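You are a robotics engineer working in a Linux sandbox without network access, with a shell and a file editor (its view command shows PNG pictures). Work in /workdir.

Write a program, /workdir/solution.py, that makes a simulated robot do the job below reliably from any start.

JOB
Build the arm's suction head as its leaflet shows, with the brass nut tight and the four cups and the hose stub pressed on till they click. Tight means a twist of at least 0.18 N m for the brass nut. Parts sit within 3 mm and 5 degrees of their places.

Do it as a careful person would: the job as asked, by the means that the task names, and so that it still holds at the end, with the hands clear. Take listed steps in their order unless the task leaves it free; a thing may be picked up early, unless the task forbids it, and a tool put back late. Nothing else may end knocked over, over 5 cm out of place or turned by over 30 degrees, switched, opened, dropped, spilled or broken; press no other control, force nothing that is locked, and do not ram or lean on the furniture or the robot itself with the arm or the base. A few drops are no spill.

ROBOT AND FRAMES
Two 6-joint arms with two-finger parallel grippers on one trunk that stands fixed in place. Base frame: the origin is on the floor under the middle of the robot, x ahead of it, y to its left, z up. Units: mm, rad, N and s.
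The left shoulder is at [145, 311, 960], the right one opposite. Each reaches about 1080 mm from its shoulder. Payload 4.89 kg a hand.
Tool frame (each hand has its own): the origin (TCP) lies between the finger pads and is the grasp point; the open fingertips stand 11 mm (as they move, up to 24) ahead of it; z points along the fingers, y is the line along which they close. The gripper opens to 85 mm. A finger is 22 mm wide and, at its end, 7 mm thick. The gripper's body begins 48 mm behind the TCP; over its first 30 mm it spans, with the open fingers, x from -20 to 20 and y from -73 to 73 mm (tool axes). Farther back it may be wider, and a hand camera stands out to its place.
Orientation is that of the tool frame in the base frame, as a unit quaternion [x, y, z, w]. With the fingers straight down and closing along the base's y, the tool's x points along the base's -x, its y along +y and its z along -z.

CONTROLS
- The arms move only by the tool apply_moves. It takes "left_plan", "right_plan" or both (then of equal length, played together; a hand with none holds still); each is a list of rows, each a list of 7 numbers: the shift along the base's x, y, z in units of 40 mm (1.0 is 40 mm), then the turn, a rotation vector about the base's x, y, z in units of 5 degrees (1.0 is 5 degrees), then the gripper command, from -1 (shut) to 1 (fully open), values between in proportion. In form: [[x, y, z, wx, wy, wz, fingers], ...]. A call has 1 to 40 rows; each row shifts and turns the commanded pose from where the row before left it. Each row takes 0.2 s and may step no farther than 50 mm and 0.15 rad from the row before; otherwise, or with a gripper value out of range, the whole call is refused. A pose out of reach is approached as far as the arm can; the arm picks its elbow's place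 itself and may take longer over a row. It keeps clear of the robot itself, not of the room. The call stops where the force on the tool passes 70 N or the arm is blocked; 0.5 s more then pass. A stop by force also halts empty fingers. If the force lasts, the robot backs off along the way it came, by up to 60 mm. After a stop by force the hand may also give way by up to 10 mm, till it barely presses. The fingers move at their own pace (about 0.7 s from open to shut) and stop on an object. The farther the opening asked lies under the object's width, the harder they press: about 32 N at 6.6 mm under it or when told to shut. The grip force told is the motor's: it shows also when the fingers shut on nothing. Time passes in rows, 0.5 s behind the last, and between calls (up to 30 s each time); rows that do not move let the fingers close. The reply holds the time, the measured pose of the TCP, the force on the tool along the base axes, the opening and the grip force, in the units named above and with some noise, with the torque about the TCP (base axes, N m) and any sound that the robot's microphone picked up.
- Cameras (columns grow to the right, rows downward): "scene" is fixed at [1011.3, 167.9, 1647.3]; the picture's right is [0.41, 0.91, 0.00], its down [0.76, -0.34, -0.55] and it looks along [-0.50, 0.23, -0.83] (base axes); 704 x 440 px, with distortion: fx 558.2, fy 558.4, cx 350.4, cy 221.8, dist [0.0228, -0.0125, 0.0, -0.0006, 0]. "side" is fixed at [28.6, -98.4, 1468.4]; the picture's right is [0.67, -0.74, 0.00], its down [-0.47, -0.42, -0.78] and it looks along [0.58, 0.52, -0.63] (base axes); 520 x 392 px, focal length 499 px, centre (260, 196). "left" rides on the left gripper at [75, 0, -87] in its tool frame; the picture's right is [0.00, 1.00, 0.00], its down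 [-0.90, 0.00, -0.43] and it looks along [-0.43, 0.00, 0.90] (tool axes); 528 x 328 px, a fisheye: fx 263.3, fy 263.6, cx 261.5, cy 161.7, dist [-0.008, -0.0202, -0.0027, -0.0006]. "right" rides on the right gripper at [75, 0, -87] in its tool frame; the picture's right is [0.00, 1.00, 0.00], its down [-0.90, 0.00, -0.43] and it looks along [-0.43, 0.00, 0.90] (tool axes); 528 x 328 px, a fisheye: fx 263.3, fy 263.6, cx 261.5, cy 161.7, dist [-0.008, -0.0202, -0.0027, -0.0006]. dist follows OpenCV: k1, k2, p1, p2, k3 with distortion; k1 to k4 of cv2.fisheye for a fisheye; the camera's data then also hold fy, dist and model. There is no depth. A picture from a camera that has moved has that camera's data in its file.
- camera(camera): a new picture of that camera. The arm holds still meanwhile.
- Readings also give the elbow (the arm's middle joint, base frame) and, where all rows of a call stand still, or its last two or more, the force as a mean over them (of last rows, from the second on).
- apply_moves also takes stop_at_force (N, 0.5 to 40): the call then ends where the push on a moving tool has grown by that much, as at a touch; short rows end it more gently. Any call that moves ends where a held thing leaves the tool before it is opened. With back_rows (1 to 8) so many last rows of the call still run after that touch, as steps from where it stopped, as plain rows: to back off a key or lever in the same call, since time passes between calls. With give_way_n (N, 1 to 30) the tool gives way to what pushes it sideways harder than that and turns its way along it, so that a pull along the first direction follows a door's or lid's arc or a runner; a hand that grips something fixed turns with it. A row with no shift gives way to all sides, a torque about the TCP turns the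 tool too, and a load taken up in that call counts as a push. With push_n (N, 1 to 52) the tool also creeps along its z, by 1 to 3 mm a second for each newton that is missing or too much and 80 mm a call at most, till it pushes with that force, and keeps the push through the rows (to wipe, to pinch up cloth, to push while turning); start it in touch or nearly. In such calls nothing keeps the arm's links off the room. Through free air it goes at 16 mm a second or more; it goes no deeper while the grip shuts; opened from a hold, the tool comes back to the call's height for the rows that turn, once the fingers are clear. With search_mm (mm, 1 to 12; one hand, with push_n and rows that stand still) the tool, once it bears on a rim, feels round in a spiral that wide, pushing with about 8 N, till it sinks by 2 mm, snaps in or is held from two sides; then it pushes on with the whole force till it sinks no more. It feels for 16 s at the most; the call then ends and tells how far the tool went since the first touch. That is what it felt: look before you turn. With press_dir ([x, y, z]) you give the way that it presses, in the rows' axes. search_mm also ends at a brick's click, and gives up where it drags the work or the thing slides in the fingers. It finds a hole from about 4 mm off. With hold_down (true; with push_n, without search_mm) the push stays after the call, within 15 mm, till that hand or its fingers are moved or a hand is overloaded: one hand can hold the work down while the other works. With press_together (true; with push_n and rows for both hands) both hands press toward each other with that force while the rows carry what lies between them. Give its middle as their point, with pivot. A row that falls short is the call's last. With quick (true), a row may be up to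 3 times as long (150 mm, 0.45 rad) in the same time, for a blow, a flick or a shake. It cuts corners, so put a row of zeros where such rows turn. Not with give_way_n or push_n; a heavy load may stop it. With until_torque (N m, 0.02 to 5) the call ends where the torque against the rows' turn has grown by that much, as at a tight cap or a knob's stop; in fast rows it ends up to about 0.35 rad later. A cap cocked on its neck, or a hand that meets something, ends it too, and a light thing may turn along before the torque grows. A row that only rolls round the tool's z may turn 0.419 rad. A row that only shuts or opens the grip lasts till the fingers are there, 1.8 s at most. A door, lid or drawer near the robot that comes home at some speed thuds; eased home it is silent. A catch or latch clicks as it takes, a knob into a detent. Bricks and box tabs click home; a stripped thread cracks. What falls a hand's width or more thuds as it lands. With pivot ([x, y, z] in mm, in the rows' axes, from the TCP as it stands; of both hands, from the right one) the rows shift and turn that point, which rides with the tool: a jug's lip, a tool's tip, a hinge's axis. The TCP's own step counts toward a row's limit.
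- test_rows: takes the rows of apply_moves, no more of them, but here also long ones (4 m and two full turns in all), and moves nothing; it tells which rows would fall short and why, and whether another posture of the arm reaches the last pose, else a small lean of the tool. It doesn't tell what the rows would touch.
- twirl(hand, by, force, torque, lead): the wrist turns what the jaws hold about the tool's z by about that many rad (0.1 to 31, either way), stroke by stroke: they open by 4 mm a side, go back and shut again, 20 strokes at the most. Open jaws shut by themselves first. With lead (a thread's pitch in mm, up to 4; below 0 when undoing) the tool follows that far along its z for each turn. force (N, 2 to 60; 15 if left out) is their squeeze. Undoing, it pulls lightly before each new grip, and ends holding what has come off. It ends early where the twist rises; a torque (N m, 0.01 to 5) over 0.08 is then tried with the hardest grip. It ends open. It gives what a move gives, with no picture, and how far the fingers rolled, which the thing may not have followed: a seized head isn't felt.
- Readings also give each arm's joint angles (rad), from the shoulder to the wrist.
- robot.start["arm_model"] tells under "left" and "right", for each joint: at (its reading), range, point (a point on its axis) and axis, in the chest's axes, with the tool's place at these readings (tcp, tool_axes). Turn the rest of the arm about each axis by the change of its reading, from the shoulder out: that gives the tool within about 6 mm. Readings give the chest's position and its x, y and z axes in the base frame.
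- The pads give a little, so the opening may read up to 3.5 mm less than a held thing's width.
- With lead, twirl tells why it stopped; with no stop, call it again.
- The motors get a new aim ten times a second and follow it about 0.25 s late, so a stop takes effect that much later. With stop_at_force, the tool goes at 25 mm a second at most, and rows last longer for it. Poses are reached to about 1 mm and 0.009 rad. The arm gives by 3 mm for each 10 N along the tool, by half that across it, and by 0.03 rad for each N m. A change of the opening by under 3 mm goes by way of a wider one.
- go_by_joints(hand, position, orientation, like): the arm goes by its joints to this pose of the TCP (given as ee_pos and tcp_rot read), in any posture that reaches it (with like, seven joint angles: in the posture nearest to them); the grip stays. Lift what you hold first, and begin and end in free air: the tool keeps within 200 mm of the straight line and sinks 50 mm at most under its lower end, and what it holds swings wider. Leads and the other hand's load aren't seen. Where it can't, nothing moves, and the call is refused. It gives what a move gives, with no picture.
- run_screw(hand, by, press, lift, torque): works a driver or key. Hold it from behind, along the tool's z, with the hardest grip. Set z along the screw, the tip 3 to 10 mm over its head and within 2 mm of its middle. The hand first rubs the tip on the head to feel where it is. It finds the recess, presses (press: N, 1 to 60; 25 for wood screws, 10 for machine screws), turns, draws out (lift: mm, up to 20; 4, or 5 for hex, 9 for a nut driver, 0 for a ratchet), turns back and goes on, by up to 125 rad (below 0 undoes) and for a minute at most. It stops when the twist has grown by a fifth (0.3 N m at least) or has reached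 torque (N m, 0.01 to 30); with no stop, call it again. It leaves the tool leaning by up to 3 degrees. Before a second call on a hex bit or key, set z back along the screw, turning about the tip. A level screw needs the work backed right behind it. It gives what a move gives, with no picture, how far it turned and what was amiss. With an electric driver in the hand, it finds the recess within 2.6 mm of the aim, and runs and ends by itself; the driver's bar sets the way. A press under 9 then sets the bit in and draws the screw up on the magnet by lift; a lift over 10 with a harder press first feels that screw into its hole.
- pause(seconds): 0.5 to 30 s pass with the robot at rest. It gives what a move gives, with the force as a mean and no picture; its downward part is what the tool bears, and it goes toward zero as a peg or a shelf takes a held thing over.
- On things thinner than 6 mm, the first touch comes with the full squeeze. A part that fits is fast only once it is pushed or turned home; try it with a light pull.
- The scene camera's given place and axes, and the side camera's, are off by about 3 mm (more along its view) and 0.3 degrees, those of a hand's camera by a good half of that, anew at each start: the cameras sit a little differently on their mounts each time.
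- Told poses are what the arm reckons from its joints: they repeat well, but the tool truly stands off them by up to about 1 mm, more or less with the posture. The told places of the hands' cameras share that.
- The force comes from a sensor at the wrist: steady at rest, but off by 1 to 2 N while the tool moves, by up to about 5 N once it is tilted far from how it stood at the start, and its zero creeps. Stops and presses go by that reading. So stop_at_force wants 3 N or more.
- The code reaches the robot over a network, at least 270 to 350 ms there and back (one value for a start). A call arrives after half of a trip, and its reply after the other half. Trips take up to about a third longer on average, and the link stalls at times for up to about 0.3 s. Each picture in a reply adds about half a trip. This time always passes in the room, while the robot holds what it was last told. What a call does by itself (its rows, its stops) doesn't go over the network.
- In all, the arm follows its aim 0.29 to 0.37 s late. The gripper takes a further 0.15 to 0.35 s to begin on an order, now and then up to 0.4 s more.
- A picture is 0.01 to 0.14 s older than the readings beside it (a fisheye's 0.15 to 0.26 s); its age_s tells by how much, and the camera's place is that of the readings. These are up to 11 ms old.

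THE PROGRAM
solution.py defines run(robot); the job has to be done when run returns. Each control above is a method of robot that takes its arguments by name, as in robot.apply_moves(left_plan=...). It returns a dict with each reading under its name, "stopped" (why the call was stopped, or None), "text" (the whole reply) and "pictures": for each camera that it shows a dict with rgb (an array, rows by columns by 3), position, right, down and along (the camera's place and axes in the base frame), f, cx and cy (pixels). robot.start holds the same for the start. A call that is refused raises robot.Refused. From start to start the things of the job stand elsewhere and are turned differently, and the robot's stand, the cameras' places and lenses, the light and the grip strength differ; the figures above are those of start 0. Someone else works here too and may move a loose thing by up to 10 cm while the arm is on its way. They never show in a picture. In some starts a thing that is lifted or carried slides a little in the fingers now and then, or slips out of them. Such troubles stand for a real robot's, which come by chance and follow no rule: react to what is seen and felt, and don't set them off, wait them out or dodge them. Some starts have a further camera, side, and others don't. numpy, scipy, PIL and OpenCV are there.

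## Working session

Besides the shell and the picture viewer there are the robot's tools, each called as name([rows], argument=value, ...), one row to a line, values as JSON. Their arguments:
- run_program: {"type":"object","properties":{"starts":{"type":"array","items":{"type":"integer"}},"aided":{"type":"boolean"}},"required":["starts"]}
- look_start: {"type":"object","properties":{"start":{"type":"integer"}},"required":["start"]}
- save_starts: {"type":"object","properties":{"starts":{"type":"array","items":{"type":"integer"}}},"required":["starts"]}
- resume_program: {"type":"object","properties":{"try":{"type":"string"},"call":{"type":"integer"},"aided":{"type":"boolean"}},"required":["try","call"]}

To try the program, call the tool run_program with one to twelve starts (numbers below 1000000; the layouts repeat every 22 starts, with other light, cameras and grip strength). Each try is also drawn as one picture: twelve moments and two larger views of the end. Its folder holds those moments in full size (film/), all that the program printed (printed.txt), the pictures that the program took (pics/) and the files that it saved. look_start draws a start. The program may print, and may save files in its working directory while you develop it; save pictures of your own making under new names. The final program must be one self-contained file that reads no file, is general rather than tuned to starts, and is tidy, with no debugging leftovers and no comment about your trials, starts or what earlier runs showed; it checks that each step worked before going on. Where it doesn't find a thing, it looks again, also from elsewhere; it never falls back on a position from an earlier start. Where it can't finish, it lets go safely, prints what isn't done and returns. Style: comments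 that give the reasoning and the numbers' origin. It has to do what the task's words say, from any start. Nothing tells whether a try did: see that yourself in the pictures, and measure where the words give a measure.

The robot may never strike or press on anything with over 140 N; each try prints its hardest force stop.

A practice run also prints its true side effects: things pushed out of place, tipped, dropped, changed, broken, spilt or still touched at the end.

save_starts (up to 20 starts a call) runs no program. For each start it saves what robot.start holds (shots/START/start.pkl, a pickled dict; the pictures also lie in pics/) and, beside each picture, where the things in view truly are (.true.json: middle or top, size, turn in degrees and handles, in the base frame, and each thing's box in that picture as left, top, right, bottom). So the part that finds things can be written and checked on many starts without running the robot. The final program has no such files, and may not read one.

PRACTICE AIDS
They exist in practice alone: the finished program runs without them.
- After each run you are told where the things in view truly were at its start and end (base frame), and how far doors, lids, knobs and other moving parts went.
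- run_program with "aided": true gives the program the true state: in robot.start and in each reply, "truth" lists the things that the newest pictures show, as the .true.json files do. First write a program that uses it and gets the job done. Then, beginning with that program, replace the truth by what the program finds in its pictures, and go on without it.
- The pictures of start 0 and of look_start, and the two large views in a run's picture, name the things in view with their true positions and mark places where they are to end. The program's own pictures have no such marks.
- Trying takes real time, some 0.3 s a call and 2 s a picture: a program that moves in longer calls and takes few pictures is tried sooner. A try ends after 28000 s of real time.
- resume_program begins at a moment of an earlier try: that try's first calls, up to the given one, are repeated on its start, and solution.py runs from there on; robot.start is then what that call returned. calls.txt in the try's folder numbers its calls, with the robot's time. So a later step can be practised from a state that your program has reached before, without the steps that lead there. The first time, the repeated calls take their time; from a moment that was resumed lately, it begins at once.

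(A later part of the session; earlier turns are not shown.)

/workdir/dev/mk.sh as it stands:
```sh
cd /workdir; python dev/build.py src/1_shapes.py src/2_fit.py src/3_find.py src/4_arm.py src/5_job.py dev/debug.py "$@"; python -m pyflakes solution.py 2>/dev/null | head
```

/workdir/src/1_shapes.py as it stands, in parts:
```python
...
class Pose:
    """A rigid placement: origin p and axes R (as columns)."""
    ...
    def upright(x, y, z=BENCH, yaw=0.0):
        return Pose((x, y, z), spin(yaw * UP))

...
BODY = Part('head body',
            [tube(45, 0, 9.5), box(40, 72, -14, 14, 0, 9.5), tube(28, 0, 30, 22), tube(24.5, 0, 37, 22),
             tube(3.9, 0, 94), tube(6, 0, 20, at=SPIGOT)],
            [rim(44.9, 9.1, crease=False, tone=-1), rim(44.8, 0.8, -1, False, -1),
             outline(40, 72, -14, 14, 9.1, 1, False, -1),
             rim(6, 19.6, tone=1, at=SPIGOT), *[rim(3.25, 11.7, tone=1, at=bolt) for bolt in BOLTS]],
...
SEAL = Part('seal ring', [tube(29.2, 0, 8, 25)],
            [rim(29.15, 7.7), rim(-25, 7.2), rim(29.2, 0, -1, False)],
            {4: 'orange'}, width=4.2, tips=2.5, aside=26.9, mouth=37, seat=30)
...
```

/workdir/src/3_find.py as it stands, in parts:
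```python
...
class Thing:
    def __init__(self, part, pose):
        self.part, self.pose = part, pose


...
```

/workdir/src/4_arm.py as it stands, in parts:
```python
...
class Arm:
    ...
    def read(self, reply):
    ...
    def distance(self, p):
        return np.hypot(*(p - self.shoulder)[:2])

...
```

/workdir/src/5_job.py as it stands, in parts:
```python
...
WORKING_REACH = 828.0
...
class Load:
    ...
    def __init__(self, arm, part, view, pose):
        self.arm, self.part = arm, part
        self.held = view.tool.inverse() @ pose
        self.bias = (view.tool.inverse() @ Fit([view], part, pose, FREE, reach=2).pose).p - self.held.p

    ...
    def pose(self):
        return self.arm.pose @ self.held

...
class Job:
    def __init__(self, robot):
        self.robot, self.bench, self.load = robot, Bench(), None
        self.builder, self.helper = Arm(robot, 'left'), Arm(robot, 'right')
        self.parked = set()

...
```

```bash
cd /workdir; cat src/5_job.py
```

```text
# ---------------------------------------------------------------- the job

STEPS = [(STUB, SPIGOT), *[(part, (0, 0)) for part in (IMPELLER, SEAL, FILTER, COVER, CROSS, LIGHT, NUT)],
         *[(CUP, pin) for pin in PINS]]
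ALL_ROUND = np.radians(np.arange(0, 360, 7.5))
OVER_PARTS, OVER_HEAD, OVER_ALL = BENCH + 58, BENCH + 112, BENCH + 320
WORKING_REACH = 828.0
LEVEL = np.array([3, 3, 0.01, 1e-3, 1e-3, 0.1])
FREE = np.array([3, 3, 3, 0.1, 0.1, 0.1])
PITCH = 1.25
CROSS_LEAD = np.radians(2.0)


def grasp(part, p, yaw, lean):
    """The tool pose for a part at p. A leaning hand pinches with the low corner of its pads."""
    pose = tool((0, 0, 0), yaw, lean)
    pinch = p + part.tips * UP - part.aside * flat(yaw + np.pi / 2) - 3 * bool(lean) * flat(yaw)
    return pose.shifted(pinch - pose.out([-11 * bool(lean), 0, tip_reach(part.width)]))


class Load:
    """A part in a hand. held is its pose in the tool frame."""

    def __init__(self, arm, part, view, pose):
        self.arm, self.part = arm, part
        self.held = view.tool.inverse() @ pose
        self.bias = (view.tool.inverse() @ Fit([view], part, pose, FREE, reach=2).pose).p - self.held.p

    @property
    def pose(self):
        return self.arm.pose @ self.held

    def check(self):
        if abs(self.arm.opening - self.part.width) > min(4, 0.6 * self.part.width):
            raise Trouble(f'the {self.part.name} is not in the fingers')

    def measure(self, view, others):
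        """Sees whether the part has slid in the fingers, and how far."""
        self.check()
        expected = view.tool @ self.held
        level = Fit([view], self.part, expected, LEVEL, others, reach=3)
        note('held', level, (level.pose.p - expected.p).round(2))
        if level.good and np.linalg.norm(level.pose.p - expected.p) < 0.8:
            self.held = view.tool.inverse() @ level.pose
            return
        fit = max((Fit([view], self.part, expected.shifted(-drop * UP), FREE, others, reach=3) for drop in (0, 3, 6, 9)),
                  key=lambda f: f.weight)
        note('SLID', fit, (fit.pose.p - expected.p).round(2), self.bias.round(2))
        if fit.good:
            self.held = (view.tool.inverse() @ fit.pose).shifted(-self.bias)


class Job:
    def __init__(self, robot):
        self.robot, self.bench, self.load = robot, Bench(), None
        self.builder, self.helper = Arm(robot, 'left'), Arm(robot, 'right')
        self.parked = set()

    # ---- getting about

    def best_pose(self, arm, poses, opening, but=None):
        """Of the tool poses in reach, the one with the most room round it and the least turning."""
        points = self.bench.obstacles(poses[0].p, but)
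        close = points[np.linalg.norm(points - poses[0].p, axis=1) < 260]
        tall = points[points[:, 2] > BENCH + 80]
        hand, now, rated = hand_shape(opening, CAMERA_CASE), sum(arm.posture(arm.pose)[:2]), [(-np.inf, -np.inf, None)]
        for pose in poses:
            heading, roll, slack, wrist = arm.posture(pose)
            if abs(roll) < arm.LAST_JOINT - 0.1 and min(slack, arm.posture(pose.shifted(115 * UP))[2]) > 15:
                room = min(hand.distance(pose.into(close)).min(initial=15),
                           np.linalg.norm(tall[:, None] - wrist, axis=2).min(initial=100) - 62)
                rated.append((room - 0.8 * abs(heading + roll - now) - 0.3 * roll ** 2, room, pose))
        return max(rated, key=lambda r: r[0])[1:]

    def travel(self, arm, goal, clear=OVER_HEAD):
        """Up, across and, from a great height, down again: to over a goal, with all that hangs from the hand clear."""
        for other in {self.builder, self.helper} - {arm} - self.parked:
            self.park(other)
        self.parked.discard(arm)
        below = max(25, -(goal.R @ self.load.held.p)[2]) if self.load else 25
        start, end = arm.pose, goal.shifted(max(clear + below - goal.p[2], 0) * UP)
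        level = max(start.p[2], end.p[2])
        way = [pose.shifted((level - pose.p[2]) * UP) for pose in (start, end) if pose.p[2] < level - 8]
        arm.go(*map(arm.within_reach, way + [end]), settle=2)

    def park(self, arm):
        """Beside the robot's own shoulder, above the leaflets' height."""
        p = np.array([380, 480 * arm.side, OVER_ALL])
        arm.go(arm.within_reach(arm.pose.shifted(max(OVER_ALL - arm.pose.p[2], 0) * UP)), tool(p, arm.easy_yaw(p)))
        self.parked.add(arm)

    # ---- finding

    def wanted(self):
        return [BODY] * (self.bench.body is None) + [part for part, _ in STEPS[len(self.bench.fitted):]]

    def scene(self):
        return View(self.robot.camera(camera='scene')['pictures']['scene'])

    def search(self, part):
        """Looks over the whole bench again: with the scene camera, then with the hand's from several places."""
        arm = self.builder
        places = [thing.pose.p for thing in self.bench.loose] + [pose.p for _, pose in self.bench.head()]
        middle = np.mean(places or [(600, 0, BENCH)], axis=0)
        self.park(arm)
        self.bench.survey(self.scene(), self.wanted())
        for shift in ((0, 0, 0), (-130, 130, 0), (130, -130, 0), (-130, -130, 0)):
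            if any(thing.part is part for thing in self.bench.loose):
                return
            p = middle + shift
            p += (arm.shoulder - p) * max(1 - 720 / arm.distance(p), 0)
            self.travel(arm, tool((*p[:2], OVER_ALL), arm.easy_yaw(p)))
            known = self.bench.loose
            self.bench.survey(arm.look(), self.wanted())
            self.bench.loose = [t for t in known if t.part is not part] + [t for t in self.bench.loose if t.part is part]
        if not any(thing.part is part for thing in self.bench.loose):
            raise Trouble(f'the {part.name} is nowhere to be seen')

    def plan_grasp(self, thing):
        """The arm, lean and pose to take a thing with: upright by the builder if that can be done."""
        part, plans = thing.part, []
        ways = [(self.builder, 0), (self.builder, 15), (self.builder, 25), (self.helper, 0), (self.helper, 15),
                (self.helper, 25), (self.builder, 35), (self.helper, 35)]
        for arm, lean in [(self.builder, 30), (self.helper, 30)] if part is SEAL else ways:
            poses = [grasp(part, thing.pose.p, yaw, np.radians(lean)) for yaw in ALL_ROUND]
            room, pose = self.best_pose(arm, poses, part.width + 16, thing)
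            plans.append((room, arm, np.radians(lean), pose))
            if room > 2:
                break
        room, arm, lean, pose = max(plans, key=lambda plan: plan[0])
        if pose is None:
            raise Trouble(f'the {part.name} is out of reach')
        note('plan', part.name, arm.name, np.degrees(lean), 'room', room, 'distance', arm.distance(pose.p))
        return arm, lean, pose

    def approach(self, part):
        """Brings a hand over the part and measures it there. Returns the thing, the arm, its lean and its yaw."""
        for _ in range(7):
            if not any(thing.part is part for thing in self.bench.loose):
                self.search(part)
            thing = min((t for t in self.bench.loose if t.part is part), key=lambda t: self.builder.distance(t.pose.p))
            arm, lean, pose = self.plan_grasp(thing)
            arm.asked, guess = part.width + 16, thing.pose.p
            self.travel(arm, pose)
            if not self.bench.recognise(arm.look(), thing):
                self.bench.loose.remove(thing)
                self.bench.mistaken.append((part, guess))
            elif np.linalg.norm(thing.pose.p - guess) < 25:
                room, _ = self.best_pose(arm, [grasp(part, thing.pose.p, pose.yaw, lean)], arm.asked, thing)
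                if room > 2 or np.linalg.norm(thing.pose.p - guess) < 3:
                    return thing, arm, lean, pose.yaw
        raise Trouble(f'the {part.name} could not be found')

    # ---- taking and setting down

    def take(self, thing, arm, lean, yaw):
        part = thing.part
        pose = grasp(part, thing.pose.p, yaw, lean)
        gap = part.height - part.tips + 10
        arm.go(pose.shifted(gap * UP))
        if arm.feel(pose.p - arm.pose.p, 5) and arm.pose.p[2] > pose.p[2] + 2:
            raise Trouble(f'the fingers met something on their way to the {part.name}')
        arm.grip(0)
        view = arm.look()
        fit = Fit([view], part, thing.pose, others=self.bench.standing(thing), reach=3)
        note('gripped', fit)
        self.bench.loose.remove(thing)
        self.load = Load(arm, part, view, fit.pose if fit.good else thing.pose)
        self.load.check()

    def release(self):
        arm, part = self.load.arm, self.load.part
        arm.grip(part.width + (4 if part is IMPELLER else 8))
        self.load = None
        self.travel(arm, arm.pose)

    def set_down(self):
        """Stands the load on a free spot that the builder reaches well."""
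        load = self.load
        arm, part, start = load.arm, load.part, load.pose
        spot = self.bench.free_spot(part, start.p, [(self.builder, WORKING_REACH - 25), (arm, 860)])
        places, around = [Pose.upright(*spot, turn) for turn in ALL_ROUND], self.bench.obstacles(spot)
        gaps = [part.distance(place.into(around)).min(initial=25) for place in places]
        poses = [place @ load.held.inverse() for place, gap in zip(places, gaps) if gap > max(gaps) - 3]
        room, pose = self.best_pose(arm, poses, part.width + 8)
        if pose is None:
            self.bench.shun(spot)
            raise Trouble(f'the hand cannot set the {part.name} down there')
        note('set down', spot, 'room', room)
        way = np.linspace(start.p, spot, 30)
        past_body = any(np.hypot(*(way - p.p)[:, :2].T).min() < part.radius + 110
                        for other, p in self.bench.standing() if other is BODY)
        self.travel(arm, pose, OVER_HEAD if past_body else OVER_PARTS)
        load.measure(arm.look(), self.bench.standing())
        arm.go(arm.pose.shifted((OVER_PARTS - 4 - load.pose.p[2]) * UP))
        touched = arm.feel((BENCH - 8 - load.pose.p[2]) * UP, 5)
        note('touched at', load.pose.p)
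        load.check()
        if not touched or load.pose.p[2] > BENCH + 7:
            self.bench.shun(spot)
            raise Trouble(f'the {part.name} did not come down on bare bench')
        self.bench.loose.append(Thing(part, Pose.upright(*load.pose.p[:2], yaw=load.pose.yaw)))
        self.release()

    def fetch(self, part):
        """Ends with the part in the builder's hand. One that it cannot take upright is first brought nearer."""
        for _ in range(3):
            thing, arm, lean, yaw = self.approach(part)
            self.take(thing, arm, lean, yaw)
            if arm is self.builder and (not lean or part is SEAL):
                return
            self.set_down()
        raise Trouble(f'the {part.name} could not be brought within reach')

    # ---- getting ready

    def prepare(self):
        bench, view = self.bench, View(self.robot.start['pictures']['scene'])
        bench.survey(view, self.wanted())
        bench.map(view)
        bench.mark_safe()
        self.builder, self.helper = sorted((self.builder, self.helper), key=lambda arm: sum(
            np.clip(arm.distance(t.pose.p) - (WORKING_REACH if t.part is BODY else 880), 0, 60) for t in bench.loose))
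        note('builder', self.builder.name, [(t.part.name, t.pose.p[:2]) for t in bench.loose])
        for _ in range(3):
            thing, arm, lean, yaw = self.approach(BODY)
            bench.map(self.scene())
            if self.builder.distance(thing.pose.p) < WORKING_REACH:
                bench.loose.remove(thing)
                bench.body = thing.pose
                return self.calibrate()
            self.take(thing, arm, lean, yaw)
            self.set_down()
        raise Trouble('the head body could not be brought within reach')

    def calibrate(self):
        """Finds how the builder's camera sits on its mount, from six pictures of the body."""
        arm, views, p = self.builder, [], self.bench.body.p
        for roll, height, back in ((0, 140, 0), (0, 200, 0), (2, 140, 0), (2, 140, 55), (-2, 140, 55), (-2, 200, -20)):
            yaw = arm.easy_yaw(p) + roll
            self.travel(arm, tool(p + height * UP - back * flat(yaw), yaw))
            views.append(arm.look())
        fit = Fit(views, BODY, self.bench.body, calibrate=True)
        note('calibrated', fit, fit.mount.round(4))
        if fit.share < 0.75:
            raise Trouble('the pictures of the head body do not agree')
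        arm.mount, self.bench.body = fit.mount, fit.pose

    # ---- building

    def see_head(self, view):
        """Measures the head in this picture or, if it is not where it was, looks for it from higher up."""
        arm, bench = self.builder, self.bench
        held = [(self.load.part, view.tool @ self.load.held)] if self.load else []
        if bench.follow_head(view, held):
            return True
        for roll in (0, 2, -2):
            yaw = arm.easy_yaw(bench.body.p) + roll
            self.travel(arm, tool(bench.body.p + 190 * UP - 30 * flat(yaw), yaw))
            view = arm.look()
            held = [(self.load.part, view.tool @ self.load.held)] if self.load else []
            if bench.find_head(view, held) and bench.follow_head(view, held):
                return False
        raise Trouble('the head is not to be seen')

    def seat(self, part, at):
        frame = self.bench.head()[self.bench.guide()][1]
        return Pose.upright(*frame.out([*at, 0])[:2], BENCH + part.seat, frame.yaw + CROSS_LEAD * (part is CROSS))

    def aim(self, at):
        """Brings the load over its seat, its foot just above the shaft, pin or spigot."""
        load = self.load
        arm, part = load.arm, load.part
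        for _ in range(4):
            seat = self.seat(part, at)
            turns = np.arange(part.fold) * 2 * np.pi / part.fold if part in (CROSS, LIGHT) else ALL_ROUND
            poses = [seat @ Pose.upright(0, 0, 0, turn) @ load.held.inverse() for turn in turns]
            room, pose = self.best_pose(arm, poses, part.width + 8)
            note('room', room)
            if pose is None:
                raise Trouble('the head is out of reach')
            self.travel(arm, pose)
            load.check()
            if part.mouth < BODY.height and not self.see_head(arm.look()):
                continue
            arm.go(pose.shifted(self.seat(part, at).p - seat.p + (part.mouth + 9 - part.seat) * UP), settle=2)
            view = arm.look()
            load.measure(view, self.bench.head())
            if not self.see_head(view):
                continue
            seat = self.seat(part, at)
            shift = (seat.p - load.pose.p) * [1, 1, 0]
            turn = wrap(seat.yaw - load.pose.yaw, 2 * np.pi / part.fold) if part in (CROSS, LIGHT) else 0
            note('shift', shift.round(2), 'turn', np.degrees(turn), 'tilt', np.degrees(load.pose.tilt))
            if np.linalg.norm(shift) < 4 and load.pose.tilt < 0.05:
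                goal = load.pose.nudged([*shift[:2], BENCH + part.mouth + 3 - load.pose.p[2], 0, 0, turn])
                return arm.go(goal @ load.held.inverse())
        raise Trouble(f'the {part.name} could not be lined up')

    def gap(self):
        return self.load.pose.p[2] - BENCH - self.load.part.seat

    def lower(self, within):
        """Lets the load down until it is within so many mm of its seat."""
        arm = self.builder
        for attempt in range(4):
            if attempt == 2:
                arm.push(10, search_mm=3)
            arm.feel(-(self.gap() + 5) * UP)
            self.load.check()
            note('gap', self.gap())
            if self.gap() < within:
                return
        raise Trouble(f'the {self.load.part.name} sticks {self.gap():.0f} mm above its seat')

    def snap_on(self):
        arm = self.builder
        arm.clicked = False
        self.lower(4.5)
        for force in (12, 20, 26):
            if arm.clicked:
                return
            arm.push(force)
            note('gap', self.gap())
        if not arm.clicked:
            raise Trouble(f'the {self.load.part.name} did not click')

    def regrip_nut(self, height, joint):
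        arm = self.builder
        arm.grip(NUT.width + 9)
        arm.play(arm.way([arm.pose.shifted((height - arm.pose.p[2]) * UP)], 45) + arm.rolling(arm.last_joint - joint))
        arm.grip(0)
        self.load.check()

    def screw_on(self):
        arm = self.builder
        self.lower(9)
        top, home, turned = arm.pose.p[2], arm.pose.p[2] - self.gap(), 0.0
        for _ in range(11):
            before = arm.last_joint
            resisted = arm.play(arm.rolling(before + arm.LAST_JOINT), push_n=8, until_torque=0.08)
            turned += before - arm.last_joint
            note('turned', turned)
            height = max(top - PITCH * turned / (2 * np.pi), home)
            if resisted and turned > 30:
                break
            self.regrip_nut(height, arm.LAST_JOINT)
        else:
            raise Trouble('the brass nut does not run home')
        for force in (18, 22):
            self.regrip_nut(height, max(arm.last_joint, -2))
            arm.push(force)
            if arm.play(arm.rolling(0.5, 0.04), push_n=force, until_torque=0.28) or arm.twist > 0.27:
                return
        raise Trouble('the brass nut does not get tight')

    def mount(self, part, at):
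        arm, bench = self.builder, self.bench
        self.fetch(part)
        self.aim(at)
        if part is NUT:
            self.screw_on()
        elif part in (STUB, CUP):
            self.snap_on()
        else:
            self.lower(6 if part is SEAL else 3.5)
        place = Pose.upright(*self.seat(part, at).p, self.load.pose.yaw)
        bench.fitted.append((part, bench.body.inverse() @ place))
        self.release()
        view = arm.look()
        if not self.see_head(view):
            view = arm.look()
        *others, (_, place) = bench.head()
        fit = Fit([view], part, place, np.array([0.4, 0.4, 3, 0.05, 0.05, 0.1]), others, reach=2)
        note('placed', fit, (fit.pose.p - place.p).round(2))
        if part in (CROSS, LIGHT, NUT):
            note('body', Fit([view], BODY, bench.body, others=bench.head()[1:], reach=2), np.degrees(bench.body.yaw))

    def free_hand(self):
        """After a step that failed: what is still held goes back on the bench, and the hands go up."""
        load = self.load
        if load and load.arm.opening > 0.4 * load.part.width:
            self.travel(load.arm, load.arm.pose)
            self.set_down()
        self.load = None
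        for arm in {self.builder, self.helper} - self.parked:
            self.travel(arm, arm.pose)

    def persist(self, step, *args):
        for attempt in range(3):
            try:
                return step(*args)
            except Trouble as trouble:
                print(f'Trying again: {trouble}.')
                self.free_hand()
                self.bench.mistaken.clear()
        return step(*args)

    def build(self):
        self.persist(self.prepare)
        for part, at in STEPS:
            note('=====', part.name)
            self.persist(self.mount, part, at)


def run(robot):
    job = Job(robot)
    try:
        job.build()
        print('The suction head is built.')
    except (Trouble, robot.Refused) as trouble:
        print(f'Giving up: {trouble}. Not fitted: {", ".join(part.name for part in job.wanted())}.')
        job.free_hand()
    job.park(job.builder)
```

View /workdir/start0/pics/000_scene.png

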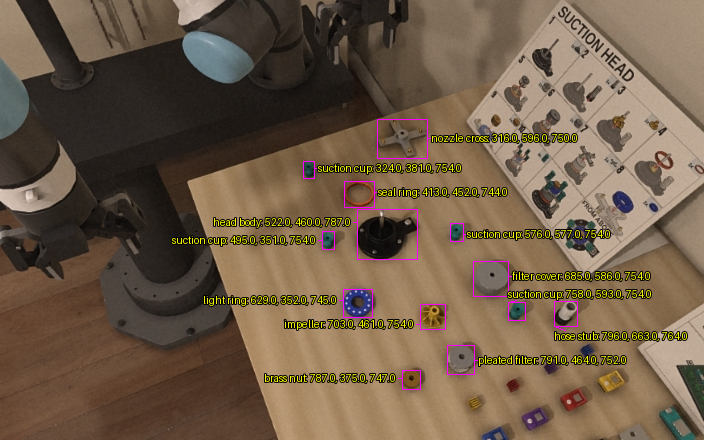

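```bash
cd /workdir; cat dev/mock.py; cat dev/build.py; cat dev/show.py; cat dev/truth.py; ls runs; ls pics | head
```

```text
import sys,pickle,json,time,numpy as np,cv2
sys.path.insert(0,'/workdir/dev')
from truth import truth
exec(open('/workdir/solution.py').read())
PART=dict(body=BODY,imp=IMPELLER,fil=FILTER,seal=SEAL,cover=COVER,cross=CROSS,light=LIGHT,nut=NUT,cup=CUP,stub=STUB)
class FakeFit:
    def __init__(s,views,shape,guess,*a,**k): s.pose=guess; s.mount=np.zeros(6); s.share=1; s.count=100; s.good=True; s.weight=1
    def __repr__(s): return ''
Fit=FakeFit
class Robot:
    class Refused(Exception): pass
    def __init__(s,n):
        s.start=pickle.load(open(f'/workdir/shots/{n}/start.pkl','rb')); s.t=0
        s.pose={a:Pose(s.start[a+'_ee_pos'],Rotation.from_quat(s.start[a+'_tcp_rot']).as_matrix()) for a in('left','right')}
        s.w={'left':85,'right':85}; T=truth(n)
        s.things=[Thing(PART[k],Pose.upright(*p,yaw=np.radians(y))) for k,p,y in T if k!='leaf']
        L=[t for t in T if t[0]=='leaf']; s.leaf=None; s.minroom=(999,); s.slack=999; s.roll=0; s.turned=0; s.target=None
        if L:
            P=Pose.upright(*L[0][1],yaw=np.radians(L[0][2])); g=np.mgrid[-210:211:10,0:298:10].reshape(2,-1).T
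            s.leaf=P.out(np.c_[g[:,0],-96.5+g[:,1]*np.cos(1.1),g[:,1]*np.sin(1.1)])
    def apply_moves(s,**k):
        a='left' if 'left_plan' in k else 'right'; job=JOB[0]; arm=job.builder if job.builder.name==a else job.helper; stopped=None;text=''
        assert 1<=len(k[a+'_plan'])<=40
        for r in k[a+'_plan']:
            r=np.array(r); assert np.linalg.norm(r[:3])*40<=50 and abs(r[6])<=1
            assert np.linalg.norm(r[3:6])*np.radians(5)<=(0.419 if not r[:3].any() else 0.15)
            s.pose[a]=s.pose[a].nudged(np.r_[r[:3]*40,r[3:6]*np.radians(5)]); s.t+=0.2
            h,roll,slack,wr=arm.posture(s.pose[a]); s.slack=min(s.slack,slack); s.roll=max(s.roll,abs(roll))
            if s.leaf is not None:
                d=min(hand_shape(s.w[a],CAMERA_CASE).distance(s.pose[a].into(s.leaf)).min(),np.linalg.norm(s.leaf[:,None]-wr,axis=2).min()-62)
                s.minroom=min(s.minroom,(round(d),CALLS[0]+1))
            if 'until_torque' in k:
                s.turned+=abs(r[5])*np.radians(5)
                if s.turned>38: stopped='torque'; break
        s.w[a]=(r[6]+1)*42.5
        if s.w[a]==0: s.w[a]=s.target.part.width
        if 'stop_at_force' in k and job.load:
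            gap=job.load.pose.p[2]+s.pose[a].p[2]-arm.pose.p[2]-BENCH
            rest=0 if gap<0 else job.load.part.seat+6.5*(job.load.part is NUT)
            s.pose[a]=s.pose[a].shifted((rest-gap)*UP); stopped='force'; text='snap'
            if rest==0: s.target.pose=Pose.upright(*job.load.pose.p[:2],yaw=job.load.pose.yaw); s.moved.append((s.target.part,s.target.pose))
        s.t+=0.9
        return {'t':s.t,'stopped':stopped,'text':text,a+'_ee_pos':s.pose[a].p.round(1).tolist(),a+'_tcp_rot':Rotation.from_matrix(s.pose[a].R).as_quat(),a+'_width':s.w[a],a+'_contact_force':[0,0,0],a+'_ft_torque':[0,0,0],a+'_joint angles':[roll]}
    def camera(s,camera):
        s.t+=0.4
        if camera=='scene': return {'pictures':{'scene':s.start['pictures']['scene']}}
        c=s.pose[camera]@CAMERA
        return {'pictures':{camera:dict(s.start['pictures'][camera],position=c.p,right=c.R[:,0],down=c.R[:,1],along=c.R[:,2])}}
def recognise(self,view,thing):
    t=min((t for t in R.things if t.part is thing.part),key=lambda t:np.linalg.norm(t.pose.p-thing.pose.p))
    if np.linalg.norm(t.pose.p-thing.pose.p)>100: note('NOT THERE'); return False
    thing.pose=t.pose; R.target=t; return True
Bench.recognise=recognise
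ims=[]
for n in eval(sys.argv[1]):
    R=Robot(n); R.moved=[]; JOB.clear(); LOG.clear(); CALLS[0]=0; t0=time.time()
    try: _run(Spy(R))
    except Exception: traceback.print_exc()
    open(f'/tmp/mock{n}.txt','w').write('\n'.join(LOG))
    plans=[l.split() for l in LOG if l.startswith('    plan')]
    odd=[' '.join(p[1:]).replace('distance','d') for p in plans if p[-6]!=JOB[0].builder.name or (float(p[-5])>0 and p[1]!='seal') or float(p[-3])<4]
    _print(n,JOB[0].builder.name,f't={R.t:.0f} cpu={time.time()-t0:.0f} leaf',R.minroom,'slack',round(R.slack),'roll',round(R.roll,2),'relays',len(R.moved),'NOT',sum('NOT THERE' in l for l in LOG),[l for l in LOG if l.startswith('    room') and float(l.split()[1])<0 or 'set down' in l and float(l.split()[-1])<4])
    if '-v' in sys.argv: _print('     ',*odd,sep=' | ')
    b=JOB[0].bench; im=np.zeros((700,700,3),np.uint8); im[b.margin>0]=(150,190,220)
    for p in b.clutter: cv2.circle(im,tuple(int(x) for x in ((p[:2]-b.grid[0,0])/2)[::-1]),2,(0,0,int(min(255,p[2]-BENCH))),-1)
    X=lambda p:tuple(int(x) for x in ((p[:2]-b.grid[0,0])/2)[::-1])
    if R.leaf is not None:
        for p in R.leaf[R.leaf[:,2]<745]: cv2.circle(im,X(p),2,(255,255,0),-1)
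    for k,p,y in truth(n):
        if k!='leaf': cv2.circle(im,X(p),int(PART[k].radius/2),(0,120,0),1)
    for part,pose in R.moved: cv2.circle(im,X(pose.p),int(part.radius/2),(255,0,0),2)
    im=im[100:620,80:600].copy(); cv2.putText(im,str(n),(5,25),0,0.9,(255,255,255),2); ims.append(im)
while len(ims)%4: ims.append(ims[0]*0)
cv2.imwrite('/workdir/dev/a.png',np.vstack([np.hstack(ims[i:i+4]) for i in range(0,len(ims),4)]))
import sys,glob
files=sys.argv[1:]
open('/workdir/solution.py','w').write(''.join(open('/workdir/'+f).read() for f in files))
import pickle,sys,cv2,numpy as np
S=pickle.load(open(sys.argv[1]+'/shots.pkl','rb'))
print([(i,s['tag']) for i,s in enumerate(S)])
idx=[int(a) for a in sys.argv[2].split(",") if int(a)<len(S)]
ims=[]
for i in idx:
    im=(255*(S[i]['rgb'][:,:,::-1]/255.)**0.7).astype(np.uint8)[90:328,142:380]
    im=cv2.resize(im,None,fx=2.2,fy=2.2,interpolation=cv2.INTER_CUBIC); cv2.putText(im,f"{i} {S[i]['tag']}",(5,20),0,0.6,(0,255,255),1); ims.append(im)
while len(ims)%3: ims.append(ims[0]*0)
cv2.imwrite('dev/a.png',np.vstack([np.hstack(ims[i:i+3]) for i in range(0,len(ims),3)]))
import json,numpy as np
NAMES={'head body':'body','impeller':'imp','pleated filter':'fil','seal ring':'seal','filter cover':'cover','nozzle cross':'cross','light ring':'light','brass nut':'nut','suction cup':'cup','hose stub':'stub','suction head leaflet':'leaf'}
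def truth(s):
    T={}
    for ss in (s,s%22,s%22+22):
      for c in ['scene','left','right','side']:
        try: t=json.load(open(f'/workdir/shots/{ss}/pics/000_{c}.true.json'))
        except Exception: continue
        for o in t['things']:
            if o['name'] in NAMES:
                p=np.array(o['centre'][:2]); n=NAMES[o['name']]
                if n=='body':
                    a=np.radians(o['yaw']); p=p-13.5*np.array([np.cos(a),np.sin(a)])
                T[(n,tuple(o['centre']))]=(n,p,o['yaw'])
    return list(T.values())
002_start1
004_start0
005_start0
006_start0
007_start0
008_start0
009_start0
010_start0
011_start0
012_start0
013_start0
014_start0
015_start0
016_start0
017_start0
018_start0
019_start0
020_start22
021_start22
021_start7
022_start22
023_start22
```

```bash
cd /workdir; python - <<'E'
import re
p='src/5_job.py'; s=open(p).read()
s=s.replace("""        for arm, lean in [(self.builder, 30), (self.helper, 30)] if part is SEAL else ways:
""","""        if part is SEAL:
            ways = [(self.builder, 30), (self.helper, 30)]
        for arm, lean in ways[:1] if thing.brought else ways:
""")
s=s.replace("""        self.bench.loose.append(Thing(part, Pose.upright(*load.pose.p[:2], yaw=load.pose.yaw)))
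""","""        self.bench.loose.append(Thing(part, Pose.upright(*load.pose.p[:2], yaw=load.pose.yaw), brought=True))
""")
s=s.replace("""            np.clip(arm.distance(t.pose.p) - (WORKING_REACH if t.part is BODY else 880), 0, 60) for t in bench.loose))
""","""            12 * (arm.distance(t.pose.p) > WORKING_REACH) if t.part is BODY else arm.distance(t.pose.p) > 885
            for t in bench.loose))
""")
open(p,'w').write(s)
p='src/3_find.py'; s=open(p).read()
s=s.replace("""    def __init__(self, part, pose):
        self.part, self.pose = part, pose
""","""    def __init__(self, part, pose, brought=False):
        self.part, self.pose, self.brought = part, pose, brought
""")
open(p,'w').write(s)
E
sh dev/mk.sh; time python dev/mock.py "range(22)" -v 2>&1 | cut -c1-330
```

```text
The suction head is built.
0 left t=338 cpu=5 leaf (32, 20) slack 116 roll 2.95 relays 0 NOT 0 ['    room -4.28']
     
The suction head is built.
1 right t=379 cpu=6 leaf (39, 37) slack 11 roll 2.95 relays 2 NOT 0 ['    room -4.39']
      | head body right 15.0 room 15.0 d 901.05 | head body right 15.0 room 15.0 d 910.11 | hose stub right 15.0 room 15.0 d 899.37 | hose stub right 15.0 room 15.0 d 903.08
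The suction head is built.
2 right t=378 cpu=5 leaf (21, 102) slack 17 roll 2.95 relays 2 NOT 0 ['    room -4.67']
      | hose stub right 15.0 room 13.44 d 903.63 | pleated filter right 15.0 room 15.0 d 936.42
The suction head is built.
3 right t=404 cpu=6 leaf (999,) slack 4 roll 2.95 relays 3 NOT 0 ['    room -4.39']
      | pleated filter right 15.0 room 15.0 d 934.47 | light ring right 35.0 room 15.0 d 1018.65 | suction cup right 15.0 room 15.0 d 948.06
The suction head is built.
4 right t=354 cpu=6 leaf (19, 106) slack 21 roll 2.95 relays 1 NOT 0 ['    room -0.03', '    room -4.35']
      | suction cup right 15.0 room 7.7 d 944.67
The suction head is built.
5 left t=447 cpu=7 leaf (18, 246) slack 10 roll 2.95 relays 5 NOT 0 ['    room -4.39']
      | head body left 15.0 room 15.0 d 892.11 | hose stub right 25.0 room 15.0 d 988.56 | pleated filter left 15.0 room 15.0 d 896.09 | brass nut left 25.0 room 15.0 d 982.22 | suction cup left 15.0 room 15.0 d 901.01
The suction head is built.
6 right t=454 cpu=7 leaf (44, 271) slack 11 roll 2.95 relays 6 NOT 0 ['    room -4.35']
      | pleated filter right 25.0 room 15.0 d 991.02 | nozzle cross right 15.0 room 15.0 d 900.44 | suction cup right 15.0 room 15.0 d 944.1 | suction cup right 15.0 room 15.0 d 949.38 | suction cup right 15.0 room 15.0 d 953.54
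The suction head is built.
7 left t=350 cpu=8 leaf (28, 96) slack 64 roll 2.95 relays 0 NOT 1 ['    room -4.31']
     
The suction head is built.
8 right t=356 cpu=6 leaf (19, 120) slack 13 roll 2.95 relays 1 NOT 0 ['    room -4.35']
      | hose stub right 15.0 room 15.0 d 916.35 | hose stub right 15.0 room 15.0 d 922.79
The suction head is built.
9 right t=387 cpu=6 leaf (21, 137) slack 11 roll 2.95 relays 2 NOT 0 ['    room -5.06']
      | hose stub right 25.0 room 15.0 d 951.46 | hose stub right 25.0 room 15.0 d 961.35 | brass nut right 15.0 room 15.0 d 897.03 | brass nut right 15.0 room 15.0 d 904.7
The suction head is built.
10 left t=362 cpu=6 leaf (13, 135) slack 19 roll 2.95 relays 1 NOT 0 ['    room -4.26']
      | brass nut left 15.0 room 15.0 d 829.34 | brass nut left 15.0 room 15.0 d 833.54
The suction head is built.
11 right t=424 cpu=5 leaf (999,) slack 9 roll 2.95 relays 4 NOT 0 ['    room -4.26']
      | hose stub right 15.0 room 15.0 d 923.32 | pleated filter right 15.0 room 15.0 d 955.19 | light ring right 15.0 room 11.73 d 901.71 | suction cup right 15.0 room 15.0 d 926.01
The suction head is built.
12 left t=337 cpu=5 leaf (21, 165) slack 130 roll 2.95 relays 0 NOT 0 ['    room -4.26']
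     
The suction head is built.
13 left t=485 cpu=6 leaf (17, 262) slack 9 roll 2.95 relays 7 NOT 0 ['    room -4.35']
      | hose stub left 25.0 room 15.0 d 964.96 | hose stub left 25.0 room 15.0 d 966.05 | light ring left 15.0 room 15.0 d 908.19 | brass nut left 15.0 room 15.0 d 941.54 | suction cup left 15.0 room 15.0 d 903.27 | suction cup left 25.0 room 15.0 d 954.35 | suction cup right 15.0 room 15.0 d 942.57
The suction head is built.
14 right t=424 cpu=6 leaf (999,) slack -16 roll 2.95 relays 4 NOT 0 ['    room -4.37']
      | hose stub right 35.0 room 15.0 d 1022.76 | brass nut right 25.0 room 15.0 d 982.44 | suction cup right 15.0 room 12.83 d 912.51 | suction cup right 15.0 room 15.0 d 942.95
The suction head is built.
15 left t=462 cpu=6 leaf (22, 159) slack 4 roll 2.95 relays 5 NOT 0 ['    room -4.26']
      | head body left 15.0 room 15.0 d 915.25 | hose stub left 25.0 room 15.0 d 967.47 | impeller right 35.0 room 15.0 d 1012.79 | pleated filter right 0.0 room 15.0 d 809.64 | light ring left 35.0 room 15.0 d 1003.46
The suction head is built.
16 right t=404 cpu=6 leaf (12, 135) slack 8 roll 2.95 relays 3 NOT 0 ['    room -4.35']
      | hose stub right 25.0 room 15.0 d 970.69 | hose stub right 25.0 room 15.0 d 974.53 | brass nut right 15.0 room 9.87 d 923.73 | suction cup right 15.0 room 15.0 d 908.58
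The suction head is built.
17 right t=387 cpu=6 leaf (32, 80) slack 16 roll 2.95 relays 2 NOT 0 ['    room -4.52']
      | filter cover right 15.0 room 15.0 d 953.41 | filter cover right 15.0 room 15.0 d 957.79 | brass nut right 15.0 room 15.0 d 931.06
The suction head is built.
18 left t=469 cpu=7 leaf (999,) slack -42 roll 2.95 relays 6 NOT 0 ['    room -4.48']
      | hose stub left 25.0 room 15.0 d 966.19 | pleated filter left 15.0 room 15.0 d 941.31 | nozzle cross left 15.0 room 15.0 d 663.28 | nozzle cross left 0.0 room -21.27 d 655.83 | brass nut right 15.0 room 15.0 d 906.79 | suction cup left 15.0 room 12.54 d 928.75 | suction cup left 15.0 room 15.0 d 929.88
The suction head is built.
19 right t=380 cpu=6 leaf (999,) slack 13 roll 2.95 relays 2 NOT 0 ['    room -4.28']
      | hose stub right 15.0 room 15.0 d 928.42 | brass nut right 15.0 room 14.08 d 914.79
The suction head is built.
20 right t=344 cpu=6 leaf (36, 78) slack 42 roll 2.95 relays 0 NOT 0 ['    room -4.31']
     
The suction head is built.
21 left t=342 cpu=6 leaf (23, 92) slack 76 roll 2.95 relays 0 NOT 0 ['    room -4.43']
     
real	2m15.216s
user	2m6.777s
sys	0m8.895s
```

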